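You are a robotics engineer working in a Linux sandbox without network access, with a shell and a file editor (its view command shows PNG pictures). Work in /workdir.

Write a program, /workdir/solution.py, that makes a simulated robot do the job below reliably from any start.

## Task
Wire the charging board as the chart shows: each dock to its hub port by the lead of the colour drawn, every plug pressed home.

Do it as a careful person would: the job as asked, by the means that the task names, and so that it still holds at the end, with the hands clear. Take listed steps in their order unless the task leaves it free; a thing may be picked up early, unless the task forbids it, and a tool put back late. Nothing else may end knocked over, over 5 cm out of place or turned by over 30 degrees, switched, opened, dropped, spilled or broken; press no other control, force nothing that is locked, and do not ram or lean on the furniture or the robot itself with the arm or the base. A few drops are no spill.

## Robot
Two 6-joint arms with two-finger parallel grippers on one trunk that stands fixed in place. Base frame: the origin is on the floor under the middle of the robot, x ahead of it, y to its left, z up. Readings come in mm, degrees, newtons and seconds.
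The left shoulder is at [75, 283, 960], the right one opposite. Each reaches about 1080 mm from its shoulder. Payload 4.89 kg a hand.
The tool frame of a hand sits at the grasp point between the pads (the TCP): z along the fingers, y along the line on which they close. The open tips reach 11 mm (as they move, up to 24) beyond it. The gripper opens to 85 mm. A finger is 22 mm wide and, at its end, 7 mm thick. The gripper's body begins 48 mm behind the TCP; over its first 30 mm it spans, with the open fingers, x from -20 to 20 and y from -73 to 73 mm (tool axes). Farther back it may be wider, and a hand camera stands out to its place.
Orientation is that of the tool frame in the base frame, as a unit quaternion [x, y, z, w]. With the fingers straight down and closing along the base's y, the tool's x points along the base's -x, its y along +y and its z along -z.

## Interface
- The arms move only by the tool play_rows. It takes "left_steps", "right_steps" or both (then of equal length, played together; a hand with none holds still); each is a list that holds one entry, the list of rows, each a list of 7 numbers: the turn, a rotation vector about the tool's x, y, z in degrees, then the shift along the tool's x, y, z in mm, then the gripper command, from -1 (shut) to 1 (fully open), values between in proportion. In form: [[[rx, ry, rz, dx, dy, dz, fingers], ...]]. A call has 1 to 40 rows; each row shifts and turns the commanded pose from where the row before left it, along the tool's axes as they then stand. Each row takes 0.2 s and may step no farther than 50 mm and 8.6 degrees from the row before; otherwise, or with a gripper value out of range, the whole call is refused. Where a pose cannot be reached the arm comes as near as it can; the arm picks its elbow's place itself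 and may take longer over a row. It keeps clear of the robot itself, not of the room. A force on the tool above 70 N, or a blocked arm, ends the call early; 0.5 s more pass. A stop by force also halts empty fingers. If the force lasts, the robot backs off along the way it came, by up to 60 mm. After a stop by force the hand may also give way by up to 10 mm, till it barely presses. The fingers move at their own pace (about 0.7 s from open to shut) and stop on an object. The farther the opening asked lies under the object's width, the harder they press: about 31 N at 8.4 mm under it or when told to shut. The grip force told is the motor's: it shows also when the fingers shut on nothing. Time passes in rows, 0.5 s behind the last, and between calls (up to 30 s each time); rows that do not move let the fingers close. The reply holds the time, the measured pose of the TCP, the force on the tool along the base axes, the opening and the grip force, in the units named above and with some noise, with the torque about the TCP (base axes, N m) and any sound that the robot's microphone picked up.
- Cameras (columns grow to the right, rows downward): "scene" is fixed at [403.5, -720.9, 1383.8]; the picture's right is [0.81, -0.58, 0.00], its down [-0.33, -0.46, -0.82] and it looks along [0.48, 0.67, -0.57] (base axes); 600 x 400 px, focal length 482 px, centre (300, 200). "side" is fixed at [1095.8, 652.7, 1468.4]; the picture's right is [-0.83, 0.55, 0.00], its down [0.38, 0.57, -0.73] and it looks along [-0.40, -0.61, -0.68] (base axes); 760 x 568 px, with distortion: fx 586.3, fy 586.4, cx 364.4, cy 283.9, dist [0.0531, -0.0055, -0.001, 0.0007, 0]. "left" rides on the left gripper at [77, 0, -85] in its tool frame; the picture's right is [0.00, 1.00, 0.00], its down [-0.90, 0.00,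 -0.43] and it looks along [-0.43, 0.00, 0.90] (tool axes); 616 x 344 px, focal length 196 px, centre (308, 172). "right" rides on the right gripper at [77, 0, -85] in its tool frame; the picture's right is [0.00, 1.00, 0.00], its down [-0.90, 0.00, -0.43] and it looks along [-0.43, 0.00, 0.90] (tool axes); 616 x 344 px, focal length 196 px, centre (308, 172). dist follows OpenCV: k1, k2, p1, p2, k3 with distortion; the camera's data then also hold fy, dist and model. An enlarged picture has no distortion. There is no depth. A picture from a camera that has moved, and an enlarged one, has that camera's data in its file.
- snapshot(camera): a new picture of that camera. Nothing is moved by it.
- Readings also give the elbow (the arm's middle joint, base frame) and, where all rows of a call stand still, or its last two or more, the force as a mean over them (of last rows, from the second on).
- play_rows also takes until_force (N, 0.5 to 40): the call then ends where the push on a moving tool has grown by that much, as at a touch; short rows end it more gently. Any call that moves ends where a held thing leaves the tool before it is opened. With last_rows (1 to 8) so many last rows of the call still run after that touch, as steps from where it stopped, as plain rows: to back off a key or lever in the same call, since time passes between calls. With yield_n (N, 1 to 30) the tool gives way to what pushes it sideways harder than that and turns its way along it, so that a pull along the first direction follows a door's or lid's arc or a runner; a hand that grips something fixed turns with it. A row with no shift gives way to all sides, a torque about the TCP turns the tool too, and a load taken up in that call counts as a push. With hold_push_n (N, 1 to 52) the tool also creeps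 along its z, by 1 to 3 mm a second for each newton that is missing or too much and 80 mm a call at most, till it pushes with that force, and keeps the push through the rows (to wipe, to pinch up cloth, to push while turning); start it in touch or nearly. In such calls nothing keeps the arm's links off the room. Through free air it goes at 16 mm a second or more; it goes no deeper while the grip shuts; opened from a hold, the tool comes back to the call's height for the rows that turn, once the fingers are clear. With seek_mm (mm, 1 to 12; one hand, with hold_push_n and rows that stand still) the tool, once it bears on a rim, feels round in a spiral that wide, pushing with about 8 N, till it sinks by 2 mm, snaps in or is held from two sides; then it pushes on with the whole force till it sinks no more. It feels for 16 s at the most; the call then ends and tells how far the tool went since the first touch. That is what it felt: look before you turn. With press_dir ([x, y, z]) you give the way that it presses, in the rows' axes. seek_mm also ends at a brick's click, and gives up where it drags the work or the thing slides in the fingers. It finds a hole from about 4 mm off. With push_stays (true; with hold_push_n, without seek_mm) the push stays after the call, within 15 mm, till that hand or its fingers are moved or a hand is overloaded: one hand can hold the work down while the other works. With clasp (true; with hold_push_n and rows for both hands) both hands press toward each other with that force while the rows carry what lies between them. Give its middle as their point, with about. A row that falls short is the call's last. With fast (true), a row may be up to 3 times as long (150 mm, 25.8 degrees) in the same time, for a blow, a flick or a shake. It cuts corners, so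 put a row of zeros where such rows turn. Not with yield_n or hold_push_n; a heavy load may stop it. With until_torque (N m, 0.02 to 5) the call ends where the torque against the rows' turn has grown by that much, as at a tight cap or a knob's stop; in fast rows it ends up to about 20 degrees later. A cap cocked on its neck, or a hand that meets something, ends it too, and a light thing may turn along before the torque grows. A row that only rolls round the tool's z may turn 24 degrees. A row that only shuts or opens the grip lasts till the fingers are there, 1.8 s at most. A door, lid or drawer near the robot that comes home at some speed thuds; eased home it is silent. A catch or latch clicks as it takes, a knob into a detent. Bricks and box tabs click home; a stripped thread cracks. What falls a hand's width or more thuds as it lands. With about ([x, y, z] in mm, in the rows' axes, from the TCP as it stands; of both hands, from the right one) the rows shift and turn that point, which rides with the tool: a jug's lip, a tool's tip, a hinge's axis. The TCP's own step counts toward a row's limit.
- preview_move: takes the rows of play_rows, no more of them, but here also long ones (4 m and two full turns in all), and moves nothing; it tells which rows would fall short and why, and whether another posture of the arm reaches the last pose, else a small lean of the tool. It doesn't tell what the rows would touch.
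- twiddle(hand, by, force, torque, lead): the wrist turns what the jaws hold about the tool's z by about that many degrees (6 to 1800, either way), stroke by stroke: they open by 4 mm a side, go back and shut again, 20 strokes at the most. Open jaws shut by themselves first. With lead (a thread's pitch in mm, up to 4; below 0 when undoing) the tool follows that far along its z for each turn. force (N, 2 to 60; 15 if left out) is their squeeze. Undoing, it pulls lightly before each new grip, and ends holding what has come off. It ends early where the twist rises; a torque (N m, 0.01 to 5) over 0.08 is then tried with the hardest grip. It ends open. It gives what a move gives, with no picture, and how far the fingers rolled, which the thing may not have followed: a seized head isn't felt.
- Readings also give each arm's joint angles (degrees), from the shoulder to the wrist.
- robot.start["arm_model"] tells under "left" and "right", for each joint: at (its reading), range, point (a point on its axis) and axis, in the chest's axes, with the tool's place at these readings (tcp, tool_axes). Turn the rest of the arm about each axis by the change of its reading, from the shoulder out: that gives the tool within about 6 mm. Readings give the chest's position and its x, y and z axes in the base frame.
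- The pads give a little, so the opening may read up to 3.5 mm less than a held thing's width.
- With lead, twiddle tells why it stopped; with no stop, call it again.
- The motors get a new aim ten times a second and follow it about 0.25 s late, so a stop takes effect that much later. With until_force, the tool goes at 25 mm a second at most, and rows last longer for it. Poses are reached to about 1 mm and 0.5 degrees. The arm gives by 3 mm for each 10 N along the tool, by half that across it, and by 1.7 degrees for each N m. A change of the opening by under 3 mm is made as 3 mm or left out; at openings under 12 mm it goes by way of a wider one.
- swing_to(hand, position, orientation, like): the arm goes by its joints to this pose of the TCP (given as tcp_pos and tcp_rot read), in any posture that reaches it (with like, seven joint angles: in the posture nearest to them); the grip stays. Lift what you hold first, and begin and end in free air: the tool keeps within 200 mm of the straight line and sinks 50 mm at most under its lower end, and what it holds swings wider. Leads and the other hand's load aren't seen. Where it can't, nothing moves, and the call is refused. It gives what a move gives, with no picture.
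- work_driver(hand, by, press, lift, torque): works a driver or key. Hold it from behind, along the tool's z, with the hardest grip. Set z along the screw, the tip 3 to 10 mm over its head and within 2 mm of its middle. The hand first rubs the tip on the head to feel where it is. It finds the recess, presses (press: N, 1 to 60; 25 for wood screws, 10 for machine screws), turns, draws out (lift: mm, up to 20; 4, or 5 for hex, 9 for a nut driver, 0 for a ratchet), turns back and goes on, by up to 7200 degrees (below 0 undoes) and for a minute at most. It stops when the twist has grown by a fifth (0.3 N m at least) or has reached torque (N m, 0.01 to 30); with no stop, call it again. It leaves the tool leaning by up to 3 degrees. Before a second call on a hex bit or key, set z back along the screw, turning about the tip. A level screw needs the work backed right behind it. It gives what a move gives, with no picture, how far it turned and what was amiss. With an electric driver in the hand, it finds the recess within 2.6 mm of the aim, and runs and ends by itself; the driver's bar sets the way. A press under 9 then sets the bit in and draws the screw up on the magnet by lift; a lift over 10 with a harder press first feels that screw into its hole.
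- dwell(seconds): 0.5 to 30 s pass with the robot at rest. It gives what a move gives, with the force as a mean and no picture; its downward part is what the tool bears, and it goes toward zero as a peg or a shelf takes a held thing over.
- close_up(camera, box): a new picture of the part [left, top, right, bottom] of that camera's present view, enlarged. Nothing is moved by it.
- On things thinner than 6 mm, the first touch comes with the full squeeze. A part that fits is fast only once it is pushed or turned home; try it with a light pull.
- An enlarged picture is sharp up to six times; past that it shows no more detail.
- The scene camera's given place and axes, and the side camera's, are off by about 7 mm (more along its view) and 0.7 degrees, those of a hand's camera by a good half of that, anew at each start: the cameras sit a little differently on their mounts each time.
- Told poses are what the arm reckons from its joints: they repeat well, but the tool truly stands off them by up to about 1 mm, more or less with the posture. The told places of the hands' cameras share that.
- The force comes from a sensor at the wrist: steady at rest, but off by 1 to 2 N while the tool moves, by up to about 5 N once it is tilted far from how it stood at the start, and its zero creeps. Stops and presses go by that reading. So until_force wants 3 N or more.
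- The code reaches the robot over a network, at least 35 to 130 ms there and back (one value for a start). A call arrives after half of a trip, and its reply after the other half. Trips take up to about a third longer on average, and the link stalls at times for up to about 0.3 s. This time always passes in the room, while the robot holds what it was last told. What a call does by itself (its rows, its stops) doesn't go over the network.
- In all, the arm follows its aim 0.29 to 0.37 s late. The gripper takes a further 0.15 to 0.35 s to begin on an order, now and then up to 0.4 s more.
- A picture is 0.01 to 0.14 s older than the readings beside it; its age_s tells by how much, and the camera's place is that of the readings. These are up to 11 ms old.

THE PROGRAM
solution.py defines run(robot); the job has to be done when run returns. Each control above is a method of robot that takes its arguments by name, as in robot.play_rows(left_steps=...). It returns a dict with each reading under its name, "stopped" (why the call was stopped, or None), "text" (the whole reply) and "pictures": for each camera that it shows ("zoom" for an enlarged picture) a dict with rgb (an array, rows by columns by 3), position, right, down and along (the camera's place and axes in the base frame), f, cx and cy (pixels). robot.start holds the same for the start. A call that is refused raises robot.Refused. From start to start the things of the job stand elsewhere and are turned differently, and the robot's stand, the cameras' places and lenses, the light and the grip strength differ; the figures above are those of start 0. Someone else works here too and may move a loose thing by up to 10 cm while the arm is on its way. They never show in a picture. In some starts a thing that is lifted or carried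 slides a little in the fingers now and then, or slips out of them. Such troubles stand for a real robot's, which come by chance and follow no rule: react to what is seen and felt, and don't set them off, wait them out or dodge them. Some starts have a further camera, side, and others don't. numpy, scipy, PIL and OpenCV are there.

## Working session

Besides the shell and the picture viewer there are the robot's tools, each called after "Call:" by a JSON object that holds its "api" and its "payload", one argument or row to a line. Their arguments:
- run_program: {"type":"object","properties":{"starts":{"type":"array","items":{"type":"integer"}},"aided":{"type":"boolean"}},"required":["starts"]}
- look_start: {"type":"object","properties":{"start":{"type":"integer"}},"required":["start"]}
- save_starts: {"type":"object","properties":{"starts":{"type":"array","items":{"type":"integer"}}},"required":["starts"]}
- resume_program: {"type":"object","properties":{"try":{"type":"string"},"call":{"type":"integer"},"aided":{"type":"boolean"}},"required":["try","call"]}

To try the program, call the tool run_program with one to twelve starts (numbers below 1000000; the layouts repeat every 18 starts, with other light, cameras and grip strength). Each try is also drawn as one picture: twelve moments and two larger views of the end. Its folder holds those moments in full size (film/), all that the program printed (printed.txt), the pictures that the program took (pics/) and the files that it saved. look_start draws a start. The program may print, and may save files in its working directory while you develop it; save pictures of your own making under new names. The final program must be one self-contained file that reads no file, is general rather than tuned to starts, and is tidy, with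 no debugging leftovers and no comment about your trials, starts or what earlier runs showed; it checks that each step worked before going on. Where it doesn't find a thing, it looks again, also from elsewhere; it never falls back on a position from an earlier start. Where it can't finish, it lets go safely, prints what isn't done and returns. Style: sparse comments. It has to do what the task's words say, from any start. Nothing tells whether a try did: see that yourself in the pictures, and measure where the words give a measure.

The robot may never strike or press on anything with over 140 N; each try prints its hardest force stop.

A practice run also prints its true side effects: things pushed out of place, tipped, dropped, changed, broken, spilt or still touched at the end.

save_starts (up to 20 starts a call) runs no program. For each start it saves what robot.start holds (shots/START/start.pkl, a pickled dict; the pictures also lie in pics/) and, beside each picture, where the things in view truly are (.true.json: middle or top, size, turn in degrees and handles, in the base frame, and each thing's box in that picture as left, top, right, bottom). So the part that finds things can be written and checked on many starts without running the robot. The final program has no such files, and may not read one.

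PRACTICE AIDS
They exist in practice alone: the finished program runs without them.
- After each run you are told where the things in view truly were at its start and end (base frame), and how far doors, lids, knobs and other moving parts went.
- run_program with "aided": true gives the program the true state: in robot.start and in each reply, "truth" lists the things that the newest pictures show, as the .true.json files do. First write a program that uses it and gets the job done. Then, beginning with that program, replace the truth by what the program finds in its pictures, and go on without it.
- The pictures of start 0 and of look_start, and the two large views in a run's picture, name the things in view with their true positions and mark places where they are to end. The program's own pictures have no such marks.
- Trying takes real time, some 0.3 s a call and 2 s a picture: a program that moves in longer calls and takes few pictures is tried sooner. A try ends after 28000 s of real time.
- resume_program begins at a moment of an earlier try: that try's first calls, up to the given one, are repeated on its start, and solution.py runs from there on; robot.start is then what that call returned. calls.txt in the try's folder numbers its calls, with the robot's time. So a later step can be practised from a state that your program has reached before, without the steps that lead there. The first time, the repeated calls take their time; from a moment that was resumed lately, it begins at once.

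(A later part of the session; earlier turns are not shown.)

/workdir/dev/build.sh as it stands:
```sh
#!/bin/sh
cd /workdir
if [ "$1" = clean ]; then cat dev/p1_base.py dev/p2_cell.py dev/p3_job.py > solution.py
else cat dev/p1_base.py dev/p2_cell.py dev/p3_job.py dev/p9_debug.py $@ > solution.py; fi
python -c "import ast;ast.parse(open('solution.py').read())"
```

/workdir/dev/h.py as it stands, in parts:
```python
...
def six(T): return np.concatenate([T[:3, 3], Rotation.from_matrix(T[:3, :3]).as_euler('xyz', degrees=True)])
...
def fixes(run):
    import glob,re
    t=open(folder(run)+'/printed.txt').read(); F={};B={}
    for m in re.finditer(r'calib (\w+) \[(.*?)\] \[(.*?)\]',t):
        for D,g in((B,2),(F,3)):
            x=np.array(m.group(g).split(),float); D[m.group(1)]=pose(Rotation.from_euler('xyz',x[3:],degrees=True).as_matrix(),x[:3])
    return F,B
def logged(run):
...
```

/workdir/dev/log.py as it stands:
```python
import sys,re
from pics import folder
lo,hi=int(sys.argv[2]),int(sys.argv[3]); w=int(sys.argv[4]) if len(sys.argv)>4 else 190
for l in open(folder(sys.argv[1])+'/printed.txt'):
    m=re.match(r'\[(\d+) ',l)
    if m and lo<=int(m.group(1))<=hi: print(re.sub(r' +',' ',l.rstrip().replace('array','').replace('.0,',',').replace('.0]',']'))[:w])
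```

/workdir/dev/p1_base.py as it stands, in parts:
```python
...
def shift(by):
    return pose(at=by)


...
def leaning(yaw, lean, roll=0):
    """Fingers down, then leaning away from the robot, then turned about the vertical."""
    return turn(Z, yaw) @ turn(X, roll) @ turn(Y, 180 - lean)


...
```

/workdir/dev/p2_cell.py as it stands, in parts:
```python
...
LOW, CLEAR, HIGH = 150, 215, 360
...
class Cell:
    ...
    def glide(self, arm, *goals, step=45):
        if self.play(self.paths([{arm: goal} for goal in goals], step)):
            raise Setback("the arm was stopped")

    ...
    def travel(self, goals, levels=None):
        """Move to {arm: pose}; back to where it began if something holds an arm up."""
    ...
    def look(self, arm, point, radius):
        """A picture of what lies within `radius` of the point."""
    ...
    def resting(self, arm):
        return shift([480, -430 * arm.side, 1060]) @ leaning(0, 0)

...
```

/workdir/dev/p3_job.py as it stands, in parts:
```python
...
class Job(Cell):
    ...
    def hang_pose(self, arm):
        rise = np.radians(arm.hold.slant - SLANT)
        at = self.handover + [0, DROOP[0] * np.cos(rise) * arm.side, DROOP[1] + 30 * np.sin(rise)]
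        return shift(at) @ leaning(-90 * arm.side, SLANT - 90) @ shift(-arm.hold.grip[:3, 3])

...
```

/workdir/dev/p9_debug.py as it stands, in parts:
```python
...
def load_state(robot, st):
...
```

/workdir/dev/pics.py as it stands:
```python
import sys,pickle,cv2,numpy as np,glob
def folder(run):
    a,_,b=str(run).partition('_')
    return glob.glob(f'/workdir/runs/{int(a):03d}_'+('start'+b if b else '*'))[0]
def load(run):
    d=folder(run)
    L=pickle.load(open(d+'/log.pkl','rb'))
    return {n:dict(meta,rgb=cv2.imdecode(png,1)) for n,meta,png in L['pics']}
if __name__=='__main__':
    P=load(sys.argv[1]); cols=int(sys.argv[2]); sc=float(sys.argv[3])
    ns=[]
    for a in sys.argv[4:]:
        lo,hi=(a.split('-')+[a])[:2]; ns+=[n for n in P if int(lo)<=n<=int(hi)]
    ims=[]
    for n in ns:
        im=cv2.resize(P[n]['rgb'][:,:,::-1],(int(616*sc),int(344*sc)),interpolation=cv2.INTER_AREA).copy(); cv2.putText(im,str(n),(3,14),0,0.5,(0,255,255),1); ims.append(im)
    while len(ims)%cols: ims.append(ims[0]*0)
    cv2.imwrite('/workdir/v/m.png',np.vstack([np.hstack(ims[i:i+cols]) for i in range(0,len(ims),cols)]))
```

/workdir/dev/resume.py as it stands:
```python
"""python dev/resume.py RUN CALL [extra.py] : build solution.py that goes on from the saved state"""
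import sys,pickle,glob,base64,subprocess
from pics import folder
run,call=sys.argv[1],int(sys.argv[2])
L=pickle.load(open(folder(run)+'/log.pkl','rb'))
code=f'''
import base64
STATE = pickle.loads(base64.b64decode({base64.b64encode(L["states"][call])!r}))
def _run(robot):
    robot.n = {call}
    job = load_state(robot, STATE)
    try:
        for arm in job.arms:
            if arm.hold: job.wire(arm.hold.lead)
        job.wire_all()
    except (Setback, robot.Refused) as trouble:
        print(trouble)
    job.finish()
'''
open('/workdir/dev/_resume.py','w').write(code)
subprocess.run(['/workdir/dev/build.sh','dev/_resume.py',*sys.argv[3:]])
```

View /workdir/v/m.png

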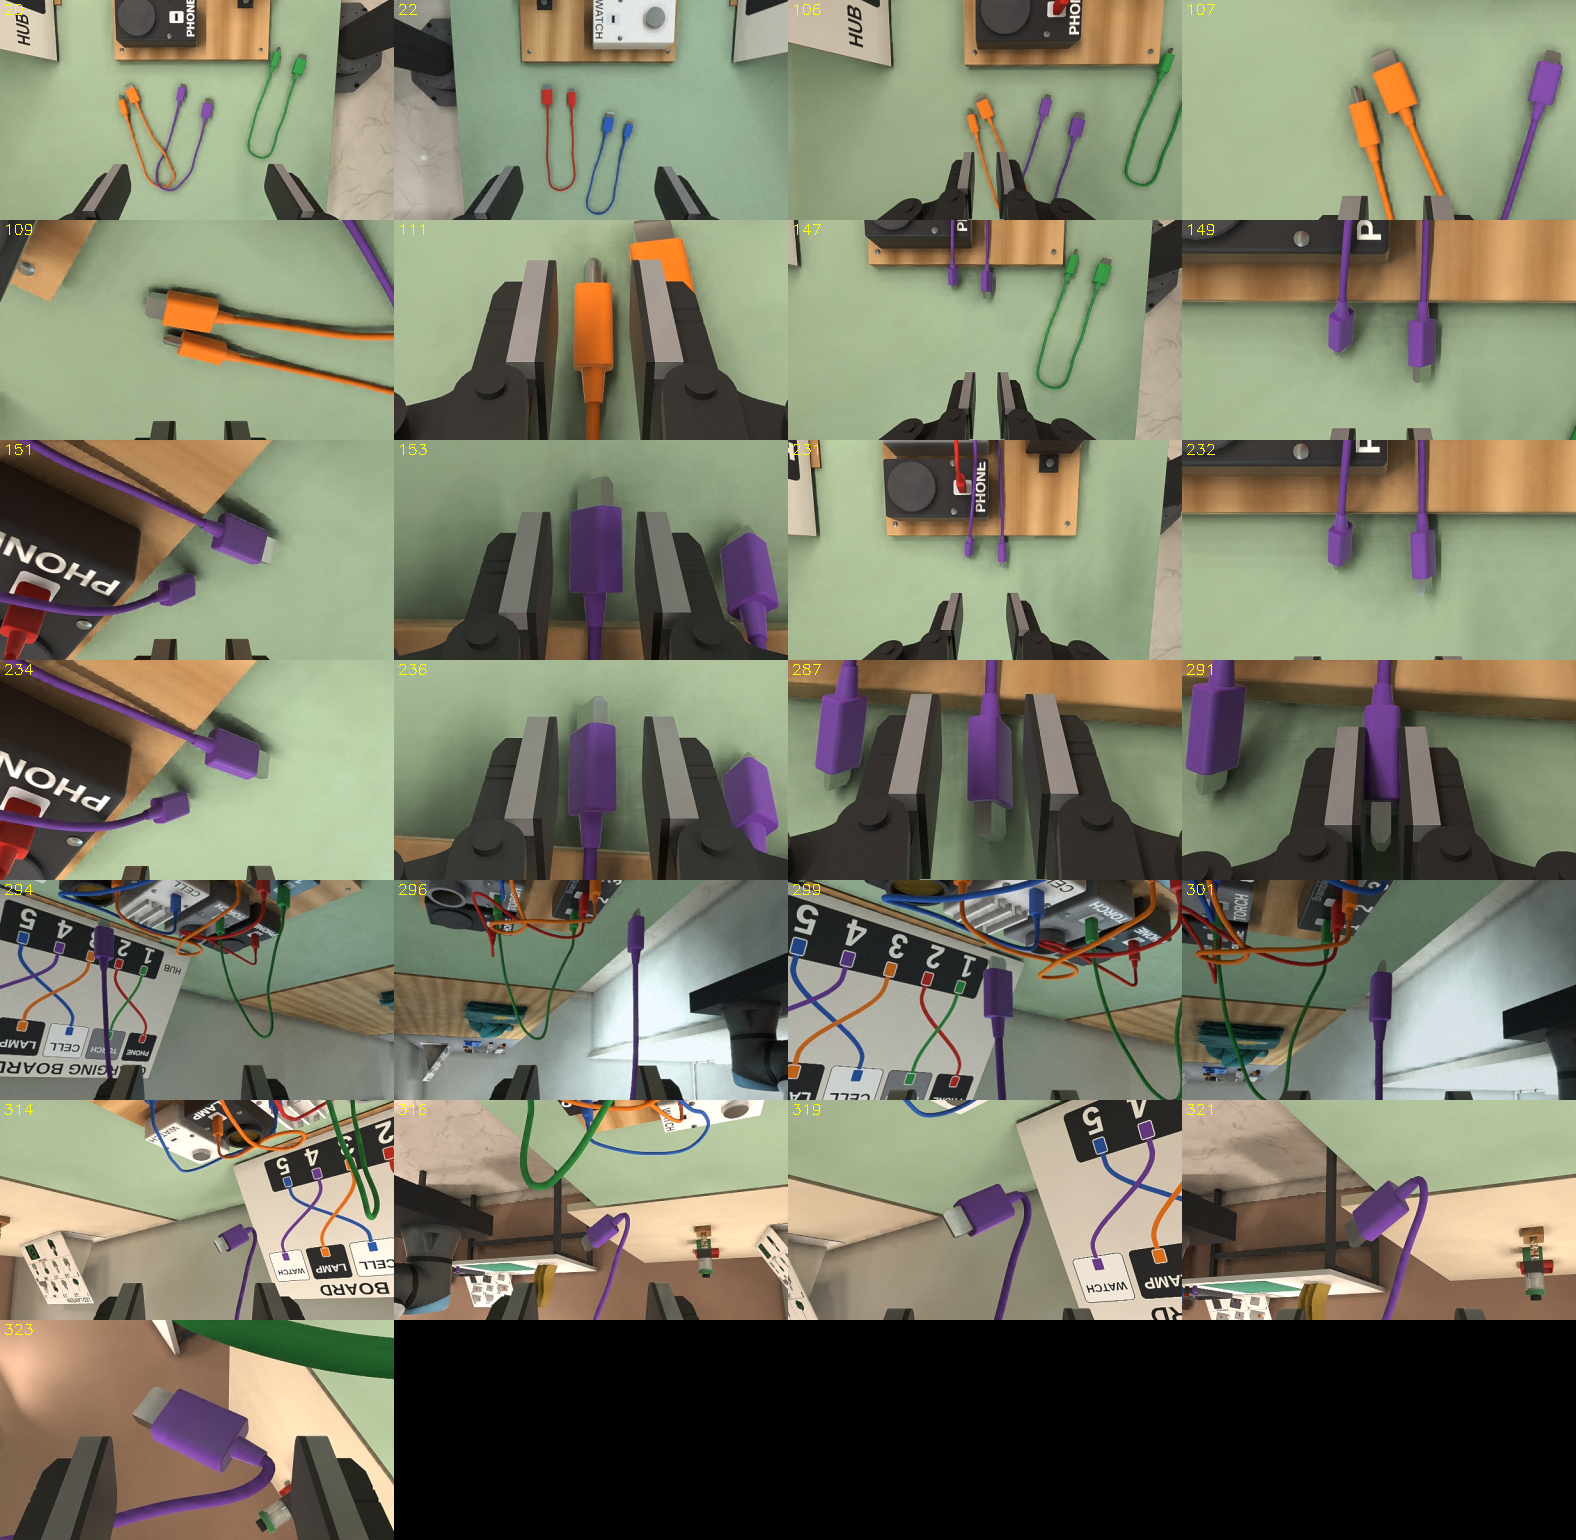

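```bash
cd /workdir && grep -a -h "survey" runs/020_*/printed.txt runs/017_*/printed.txt | cut -c1-400; python - <<'E'
import sys; sys.path.insert(0,'dev')
from pics import load
import cv2,numpy as np
ims=[]
for run in ('20_8','20_9','17_1'):
    P=load(run); n=[k for k in sorted(P) if k>=19][0]
    im=P[n]['rgb']; print(im.shape)
    h,w=im.shape[:2]
    ims.append(cv2.resize(im[int(h*.15):,int(w*.22):int(w*.85),::-1],(780,590),interpolation=cv2.INTER_CUBIC))
ims.append(cv2.resize(cv2.imread('runs/020_start8/film.png'),(780,590)))
cv2.imwrite('v/m.png',np.vstack([np.hstack(ims[:2]),np.hstack(ims[2:])]))
E
```

```text
[22 53s] survey [('red', array([ 584.53, -353.57,  742.9 ]), set()), ('orange', array([838.7 , 190.55, 742.9 ]), set()), ('green', array([562.28, 236.82, 742.9 ]), set()), ('blue', array([ 710.98, -330.16,  742.9 ]), set()), ('purple', array([733.44, 176.95, 742.9 ]), set())]
[22 50s] survey [('red', array([ 658.92, -227.25,  744.06]), set()), ('orange', array([843.04, 307.33, 744.06]), set()), ('green', array([565.63, 261.05, 744.06]), set()), ('blue', array([ 762.28, -274.34,  744.06]), set()), ('purple', array([718.65, 332.71, 744.06]), {'orange'})]
[22 52s] survey [('red', array([ 503.58, -401.83,  743.45]), set()), ('orange', array([794.43,  72.62, 743.45]), set()), ('green', array([456.23,  52.08, 743.45]), set()), ('blue', array([ 683.11, -353.41,  743.45]), set()), ('purple', array([533.55, 128.47, 743.45]), {'green'})]
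[22 50s] survey [('red', array([ 537.9 , -147.72,  743.59]), set()), ('orange', array([803.89, 348.23, 743.59]), set()), ('green', array([567.32, 224.74, 743.59]), set()), ('blue', array([ 809.15, -180.22,  743.59]), set()), ('purple', array([554.31, 304.34, 743.59]), set())]
[22 50s] survey [('red', array([ 625.29, -194.65,  744.29]), set()), ('orange', array([850.94, 273.99, 744.29]), set()), ('green', array([589.9 , 296.85, 744.29]), set()), ('blue', array([ 891.49, -215.68,  744.29]), set()), ('purple', array([673.51, 292.91, 744.29]), set())]
[22 52s] survey [('red', array([ 601.87, -185.37,  743.79]), set()), ('orange', array([917.83, 328.21, 743.79]), set()), ('green', array([633.48, 319.47, 743.79]), set()), ('blue', array([ 727.91, -190.47,  743.79]), set()), ('purple', array([799.69, 282.24, 743.79]), set())]
[22 50s] survey [('red', array([ 549.85, -287.59,  743.16]), set()), ('orange', array([910.22, 217.72, 743.16]), set()), ('green', array([571.41, 279.53, 743.16]), set()), ('blue', array([ 707.52, -288.71,  743.16]), set()), ('purple', array([763.62, 229.52, 743.16]), set())]
(344, 616, 3)
(344, 616, 3)
(344, 616, 3)
```

View /workdir/v/m.png

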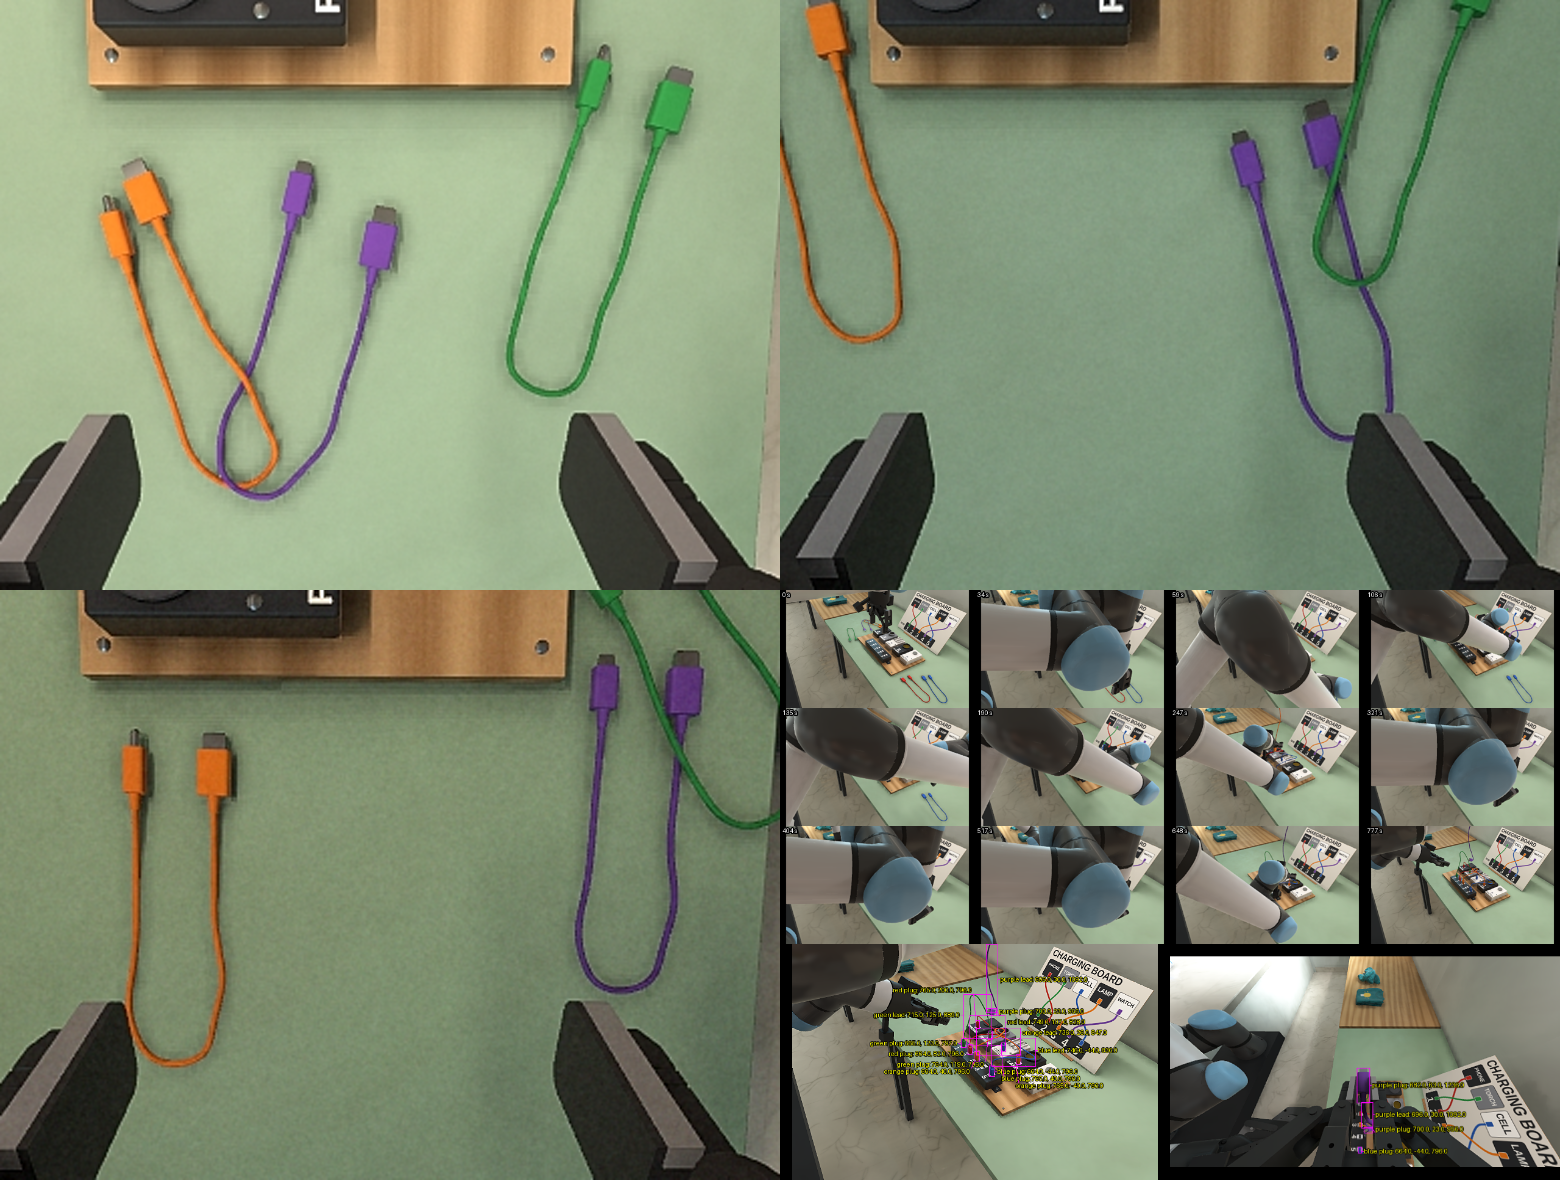

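```bash
cd /workdir && python dev/log.py 20_8 104 118 200; cat > dev/x4.py <<'E'
def _run(robot):
    job = load_state(robot, STATE)
    arm = job.arms[1]; other = job.arms[0]
    for a in job.arms: a.gains = 1
    plug = arm.tool @ arm.hold.grip
    back = -plug[:3, 0] * [1, 1, 0]
    start = arm.aim
    pt = plug[:3, 3] + 60 * back
    job.travel({other: shift([700, -60, 1000]) @ leaning(80, 50)})
    for b, up in ((0, 40), (60, 110), (130, 200), (130, 260), (130, 320), (130, 380), (130, 440)):
        job.glide(arm, shift(b * back + up * Z) @ start, step=25)
        job.look(other, pt + 120 * Z, 220)
    job.travel({other: job.resting(other)})
    job.travel({arm: job.hang_pose(arm)}, {arm: HIGH})
    robot.snapshot(camera='scene')
E
python dev/resume.py 20_8 117 dev/x4.py
```

```text
[104 214s] == pick_up orange
[109 223s] find_plugs [(11, ([859.7 , 326.47, 745.61]), 15, ([-0.02, 0.03]), 0.86), (17, ([842.95, 307.41, 745.77]), 22, ([-0.01, 0.06]), 0.82), (11, ([862.27, 326.85, 713. ]), 16, ([-0.06, -0.15]), 0
[111 229s] fit 1 orange 11 moved [-0.57 0.14 -0.01 -0. -0. -0.12] score 0.94 cov 1.00
[113 232s] push 4 True nudge [-0.58 -1.64 0. ] tool [854.9 342.9 764.4] err [-0. 1.66 0. ] F [-0.9, -0.1, 1.7]
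[115 233s] fit 1 orange 11 moved [-0.04 -0.3 -0. -0. 0. 0.02] score 0.96 cov 1.00
[115 233s] left open 11.2 26.1 grip [-5.23 0.3 23.9 ] slant 34.6 front 9.3 fit True
[115 233s] == take_hanging left orangeTraceback (most recent call last):
  File "/workdir/dev/resume.py", line 8, in <module>
    STATE = pickle.loads(base64.b64decode({base64.b64encode(L["states"][call])!r}))
                                                            ~~~~~~~~~~~^^^^^^
KeyError: 117
```

```bash
cd /workdir && sed -i 's/    for a in job.arms: a.gains = 1\n//' dev/x4.py && python dev/resume.py 20_8 115 dev/x4.py
```

```text
(no output)
```

Call:
{"api": "resume_program", "payload": {
  "try": "020_start8",
  "call": 115
}}

```text
start 8: the program ran to its end; ended at 254 s after 19 calls; force stops 0; side effects: cb orange lead b is still touched; picture: runs/021_start8/film.png
truly, at the start (base frame, mm): red lead middle [679.0, -324.0, 742.0]; red plug middle [659.0, -227.0, 744.0], turned 0.0 degrees; red plug middle [701.0, -231.0, 744.0], turned -1.0 degrees; green lead middle [612.0, 347.0, 742.0]; green plug middle [566.0, 260.0, 744.0], turned 164.0 degrees; green plug middle [606.0, 248.0, 745.0], turned 164.0 degrees; blue lead middle [757.0, -371.0, 742.0]; blue plug middle [762.0, -273.0, 744.0], turned -13.0 degrees; blue plug middle [797.0, -285.0, 744.0], turned -15.0 degrees; orange lead middle [816.0, 405.0, 743.0]; orange plug middle [843.0, 307.0, 744.0], turned -158.0 degrees; orange plug middle [860.0, 326.0, 745.0], turned -165.0 degrees; purple lead middle [769.0, 409.0, 743.0]; purple plug middle [719.0, 332.0, 744.0], turned 169.0 degrees; purple plug middle [763.0, 306.0, 744.0], turned 166.0 degrees
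truly, at the end (base frame, mm): red lead middle [749.0, 107.0, 841.0]; red plug middle [664.0, 82.0, 796.0], turned 90.0 degrees; red plug middle [765.0, 200.0, 796.0], turned -89.0 degrees; green lead middle [612.0, 347.0, 742.0]; green plug middle [566.0, 260.0, 744.0], turned 164.0 degrees; green plug middle [606.0, 248.0, 745.0], turned 164.0 degrees; blue lead middle [744.0, -37.0, 860.0]; blue plug middle [664.0, -44.0, 796.0], turned 89.0 degrees; blue plug middle [765.0, 40.0, 796.0], turned -90.0 degrees; orange lead middle [680.0, 1.0, 1101.0]; orange plug middle [652.0, 17.0, 933.0], turned 20.0 degrees; orange plug middle [684.0, -64.0, 1236.0], turned 180.0 degrees; purple lead middle [738.0, 469.0, 742.0]; purple plug middle [738.0, 363.0, 744.0], turned -171.0 degrees; purple plug middle [786.0, 394.0, 744.0], turned -170.0 degrees
[19 254s] END pics 9 cpu 1
```

```bash
cd /workdir; python dev/pics.py 21 3 0.85 0-19
```

```text
(no output)
```

View /workdir/v/m.png

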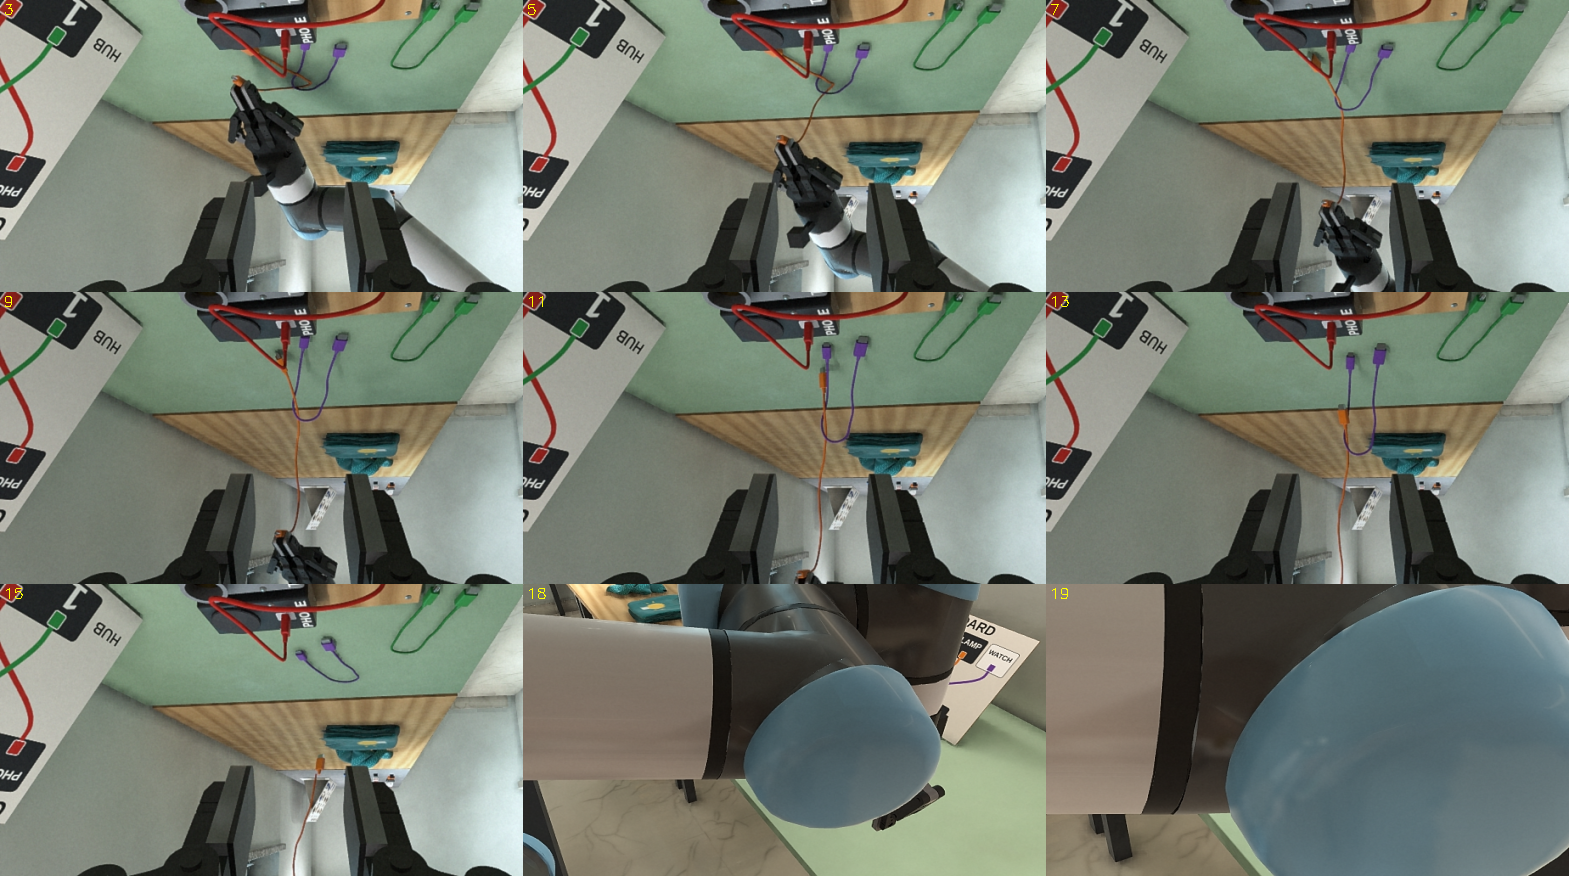

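```bash
cd /workdir && python dev/log.py 20_8 151 153 200;python dev/log.py 20_8 235 239 200; python dev/log.py 20_8 266 291 200; cat > dev/t27.py <<'E'
exec(open('/workdir/dev/h.py').read())
F,B=fixes('20_8')
print(B)
for f in logged('20_8'):
    if f['n'] in (236,267,287):
        print(f['n'],six(inv(B['left'])@f['out'][0]),f['kind'])
E
python dev/t27.py; cat dev/t13.py
```

```text
[151 308s] find_plugs [(17, ([717.34, 272.02, 751.68]), 10, ([-0.12, 0.82]), 0.83), (13, ([759.98, 264.69, 756.13]), -145, ([-0.68, -0.58]), 0.76)] [(17, [717, 272, 751], -169, 83), (13, [760, 264, 75
[153 314s] fit 1 purple 9 moved [-0.17 0.19 -0. 0. -0.02 0.02] score 0.28 cov 1.00
[153 314s] !! setback the purple plug is not where it was
[153 314s] == pick_up purple
[236 503s] fit 1 purple 9 moved [-0.6 -0.44 -0. 0.13 0. -4.99] score 0.45 cov 1.00
[238 505s] push 4 True nudge [-1.07 -1.08 -0. ] tool [718.6 258. 778.7] err [2.32 1.16 0. ] F [-0.7, 1.6, 2.7]
[239 506s] !! setback the fingers have met something
[239 506s] == pick_up purple
[267 574s] fit 1 purple 9 moved [-0.01 -0.49 -0. 0.08 -0. -4.66] score 0.45 cov 1.00
[269 576s] push 4 True nudge [-1.43 -1.62 -0. ] tool [717.6 258.4 778.6] err [1.78 1.77 0. ] F [-0.6, 1.3, 2.3]
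[270 577s] !! setback the fingers have met something
[270 577s] == pick_up purple
[275 588s] find_plugs [(13, ([760.94, 266.49, 755.16]), -125, ([-0.67, -0.7 ]), 0.82), (17, ([716.5 , 272.3 , 749.93]), 47, ([-0.12, 0.99]), 0.77)] [(17, [716, 272, 751], -156, 83), (13, [761, 266, 75
[277 593s] fit 1 purple 9 moved [-0.44 -0.42 -0. 0.12 0. -3.85] score 0.45 cov 1.00
[279 596s] push 4 True nudge [-0.85 -2.07 0. ] tool [718.1 257.7 778.1] err [1.87 1.83 0. ] F [-1, 1.9, 2.9]
[280 597s] !! setback the fingers have met something
[280 597s] == pick_up purple
[285 608s] find_plugs [(13, ([759.99, 267.07, 755.63]), -127, ([-0.67, -0.69]), 0.88), (17, ([716.25, 272.97, 750.42]), 43, ([0.12, 0.98]), 0.73)] [(17, [716, 272, 751], -156, 83), (13, [760, 266, 755
[287 615s] fit 1 purple 9 moved [ 0.49 0.87 0. -0.02 -0.01 -0.54] score 0.58 cov 0.94
[289 618s] push 4 True nudge [-1.5 -1.43 0. ] tool [715.7 291.1 761.6] err [1.51 1.71 0. ] F [-3.3, 0.9, 2.6]
[291 619s] fit 1 purple 9 moved [ 1.08 -0.23 0. 0. 0.03 -0.01] score 0.38 cov 0.95
[291 619s] left open 9.2 25.6 grip [-1.36 0.23 23.03] slant 35.2 front 7.9 fit False
[291 619s] == take_hanging left purple
{'right': array([[  1.  ,   0.  ,   0.  , 664.74],
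       [ -0.  ,   1.  ,  -0.  ,  40.02],
       [ -0.  ,   0.  ,   1.  , 784.11],
       [  0.  ,   0.  ,   0.  ,   1.  ]]), 'left': array([[  1.  ,   0.  ,   0.  , 663.76],
       [ -0.  ,   1.  ,  -0.  ,  40.68],
       [ -0.  ,   0.  ,   1.  , 784.46],
       [  0.  ,   0.  ,   0.  ,   1.  ]])}
236 [ 53.4  231.37 -34.43  -0.45   6.53  88.62] Kind(length=24, width=9, thick=17, metal=9)
267 [ 53.2  231.65 -33.97  -0.47   6.7   89.04] Kind(length=24, width=9, thick=17, metal=9)
287 [ 52.83 232.02 -33.98   0.04  -7.13 -85.27] Kind(length=24, width=9, thick=17, metal=9)
exec(open('dev/h.py').read())
ims=[]
for f in [f for f in logged(sys.argv[1]) if len(f['views'])==2][:12]:
    P,sc=fit_plug(f['views'],f['colour'],f['kind'],f['guess'],f['play'],f['reaches'],f['tool'])
    print(f['n'],f['colour'],six(inv(f['guess'])@P),round(sc,2),'tilt %.1f'%np.degrees(np.arccos(-P[2,0])))
    ims+=[draw2(v,P,f['kind'],f['tool'],out=220,text=f'{v.n} {sc:.2f}') for v in f['views']]
sheet(ims,6)
```

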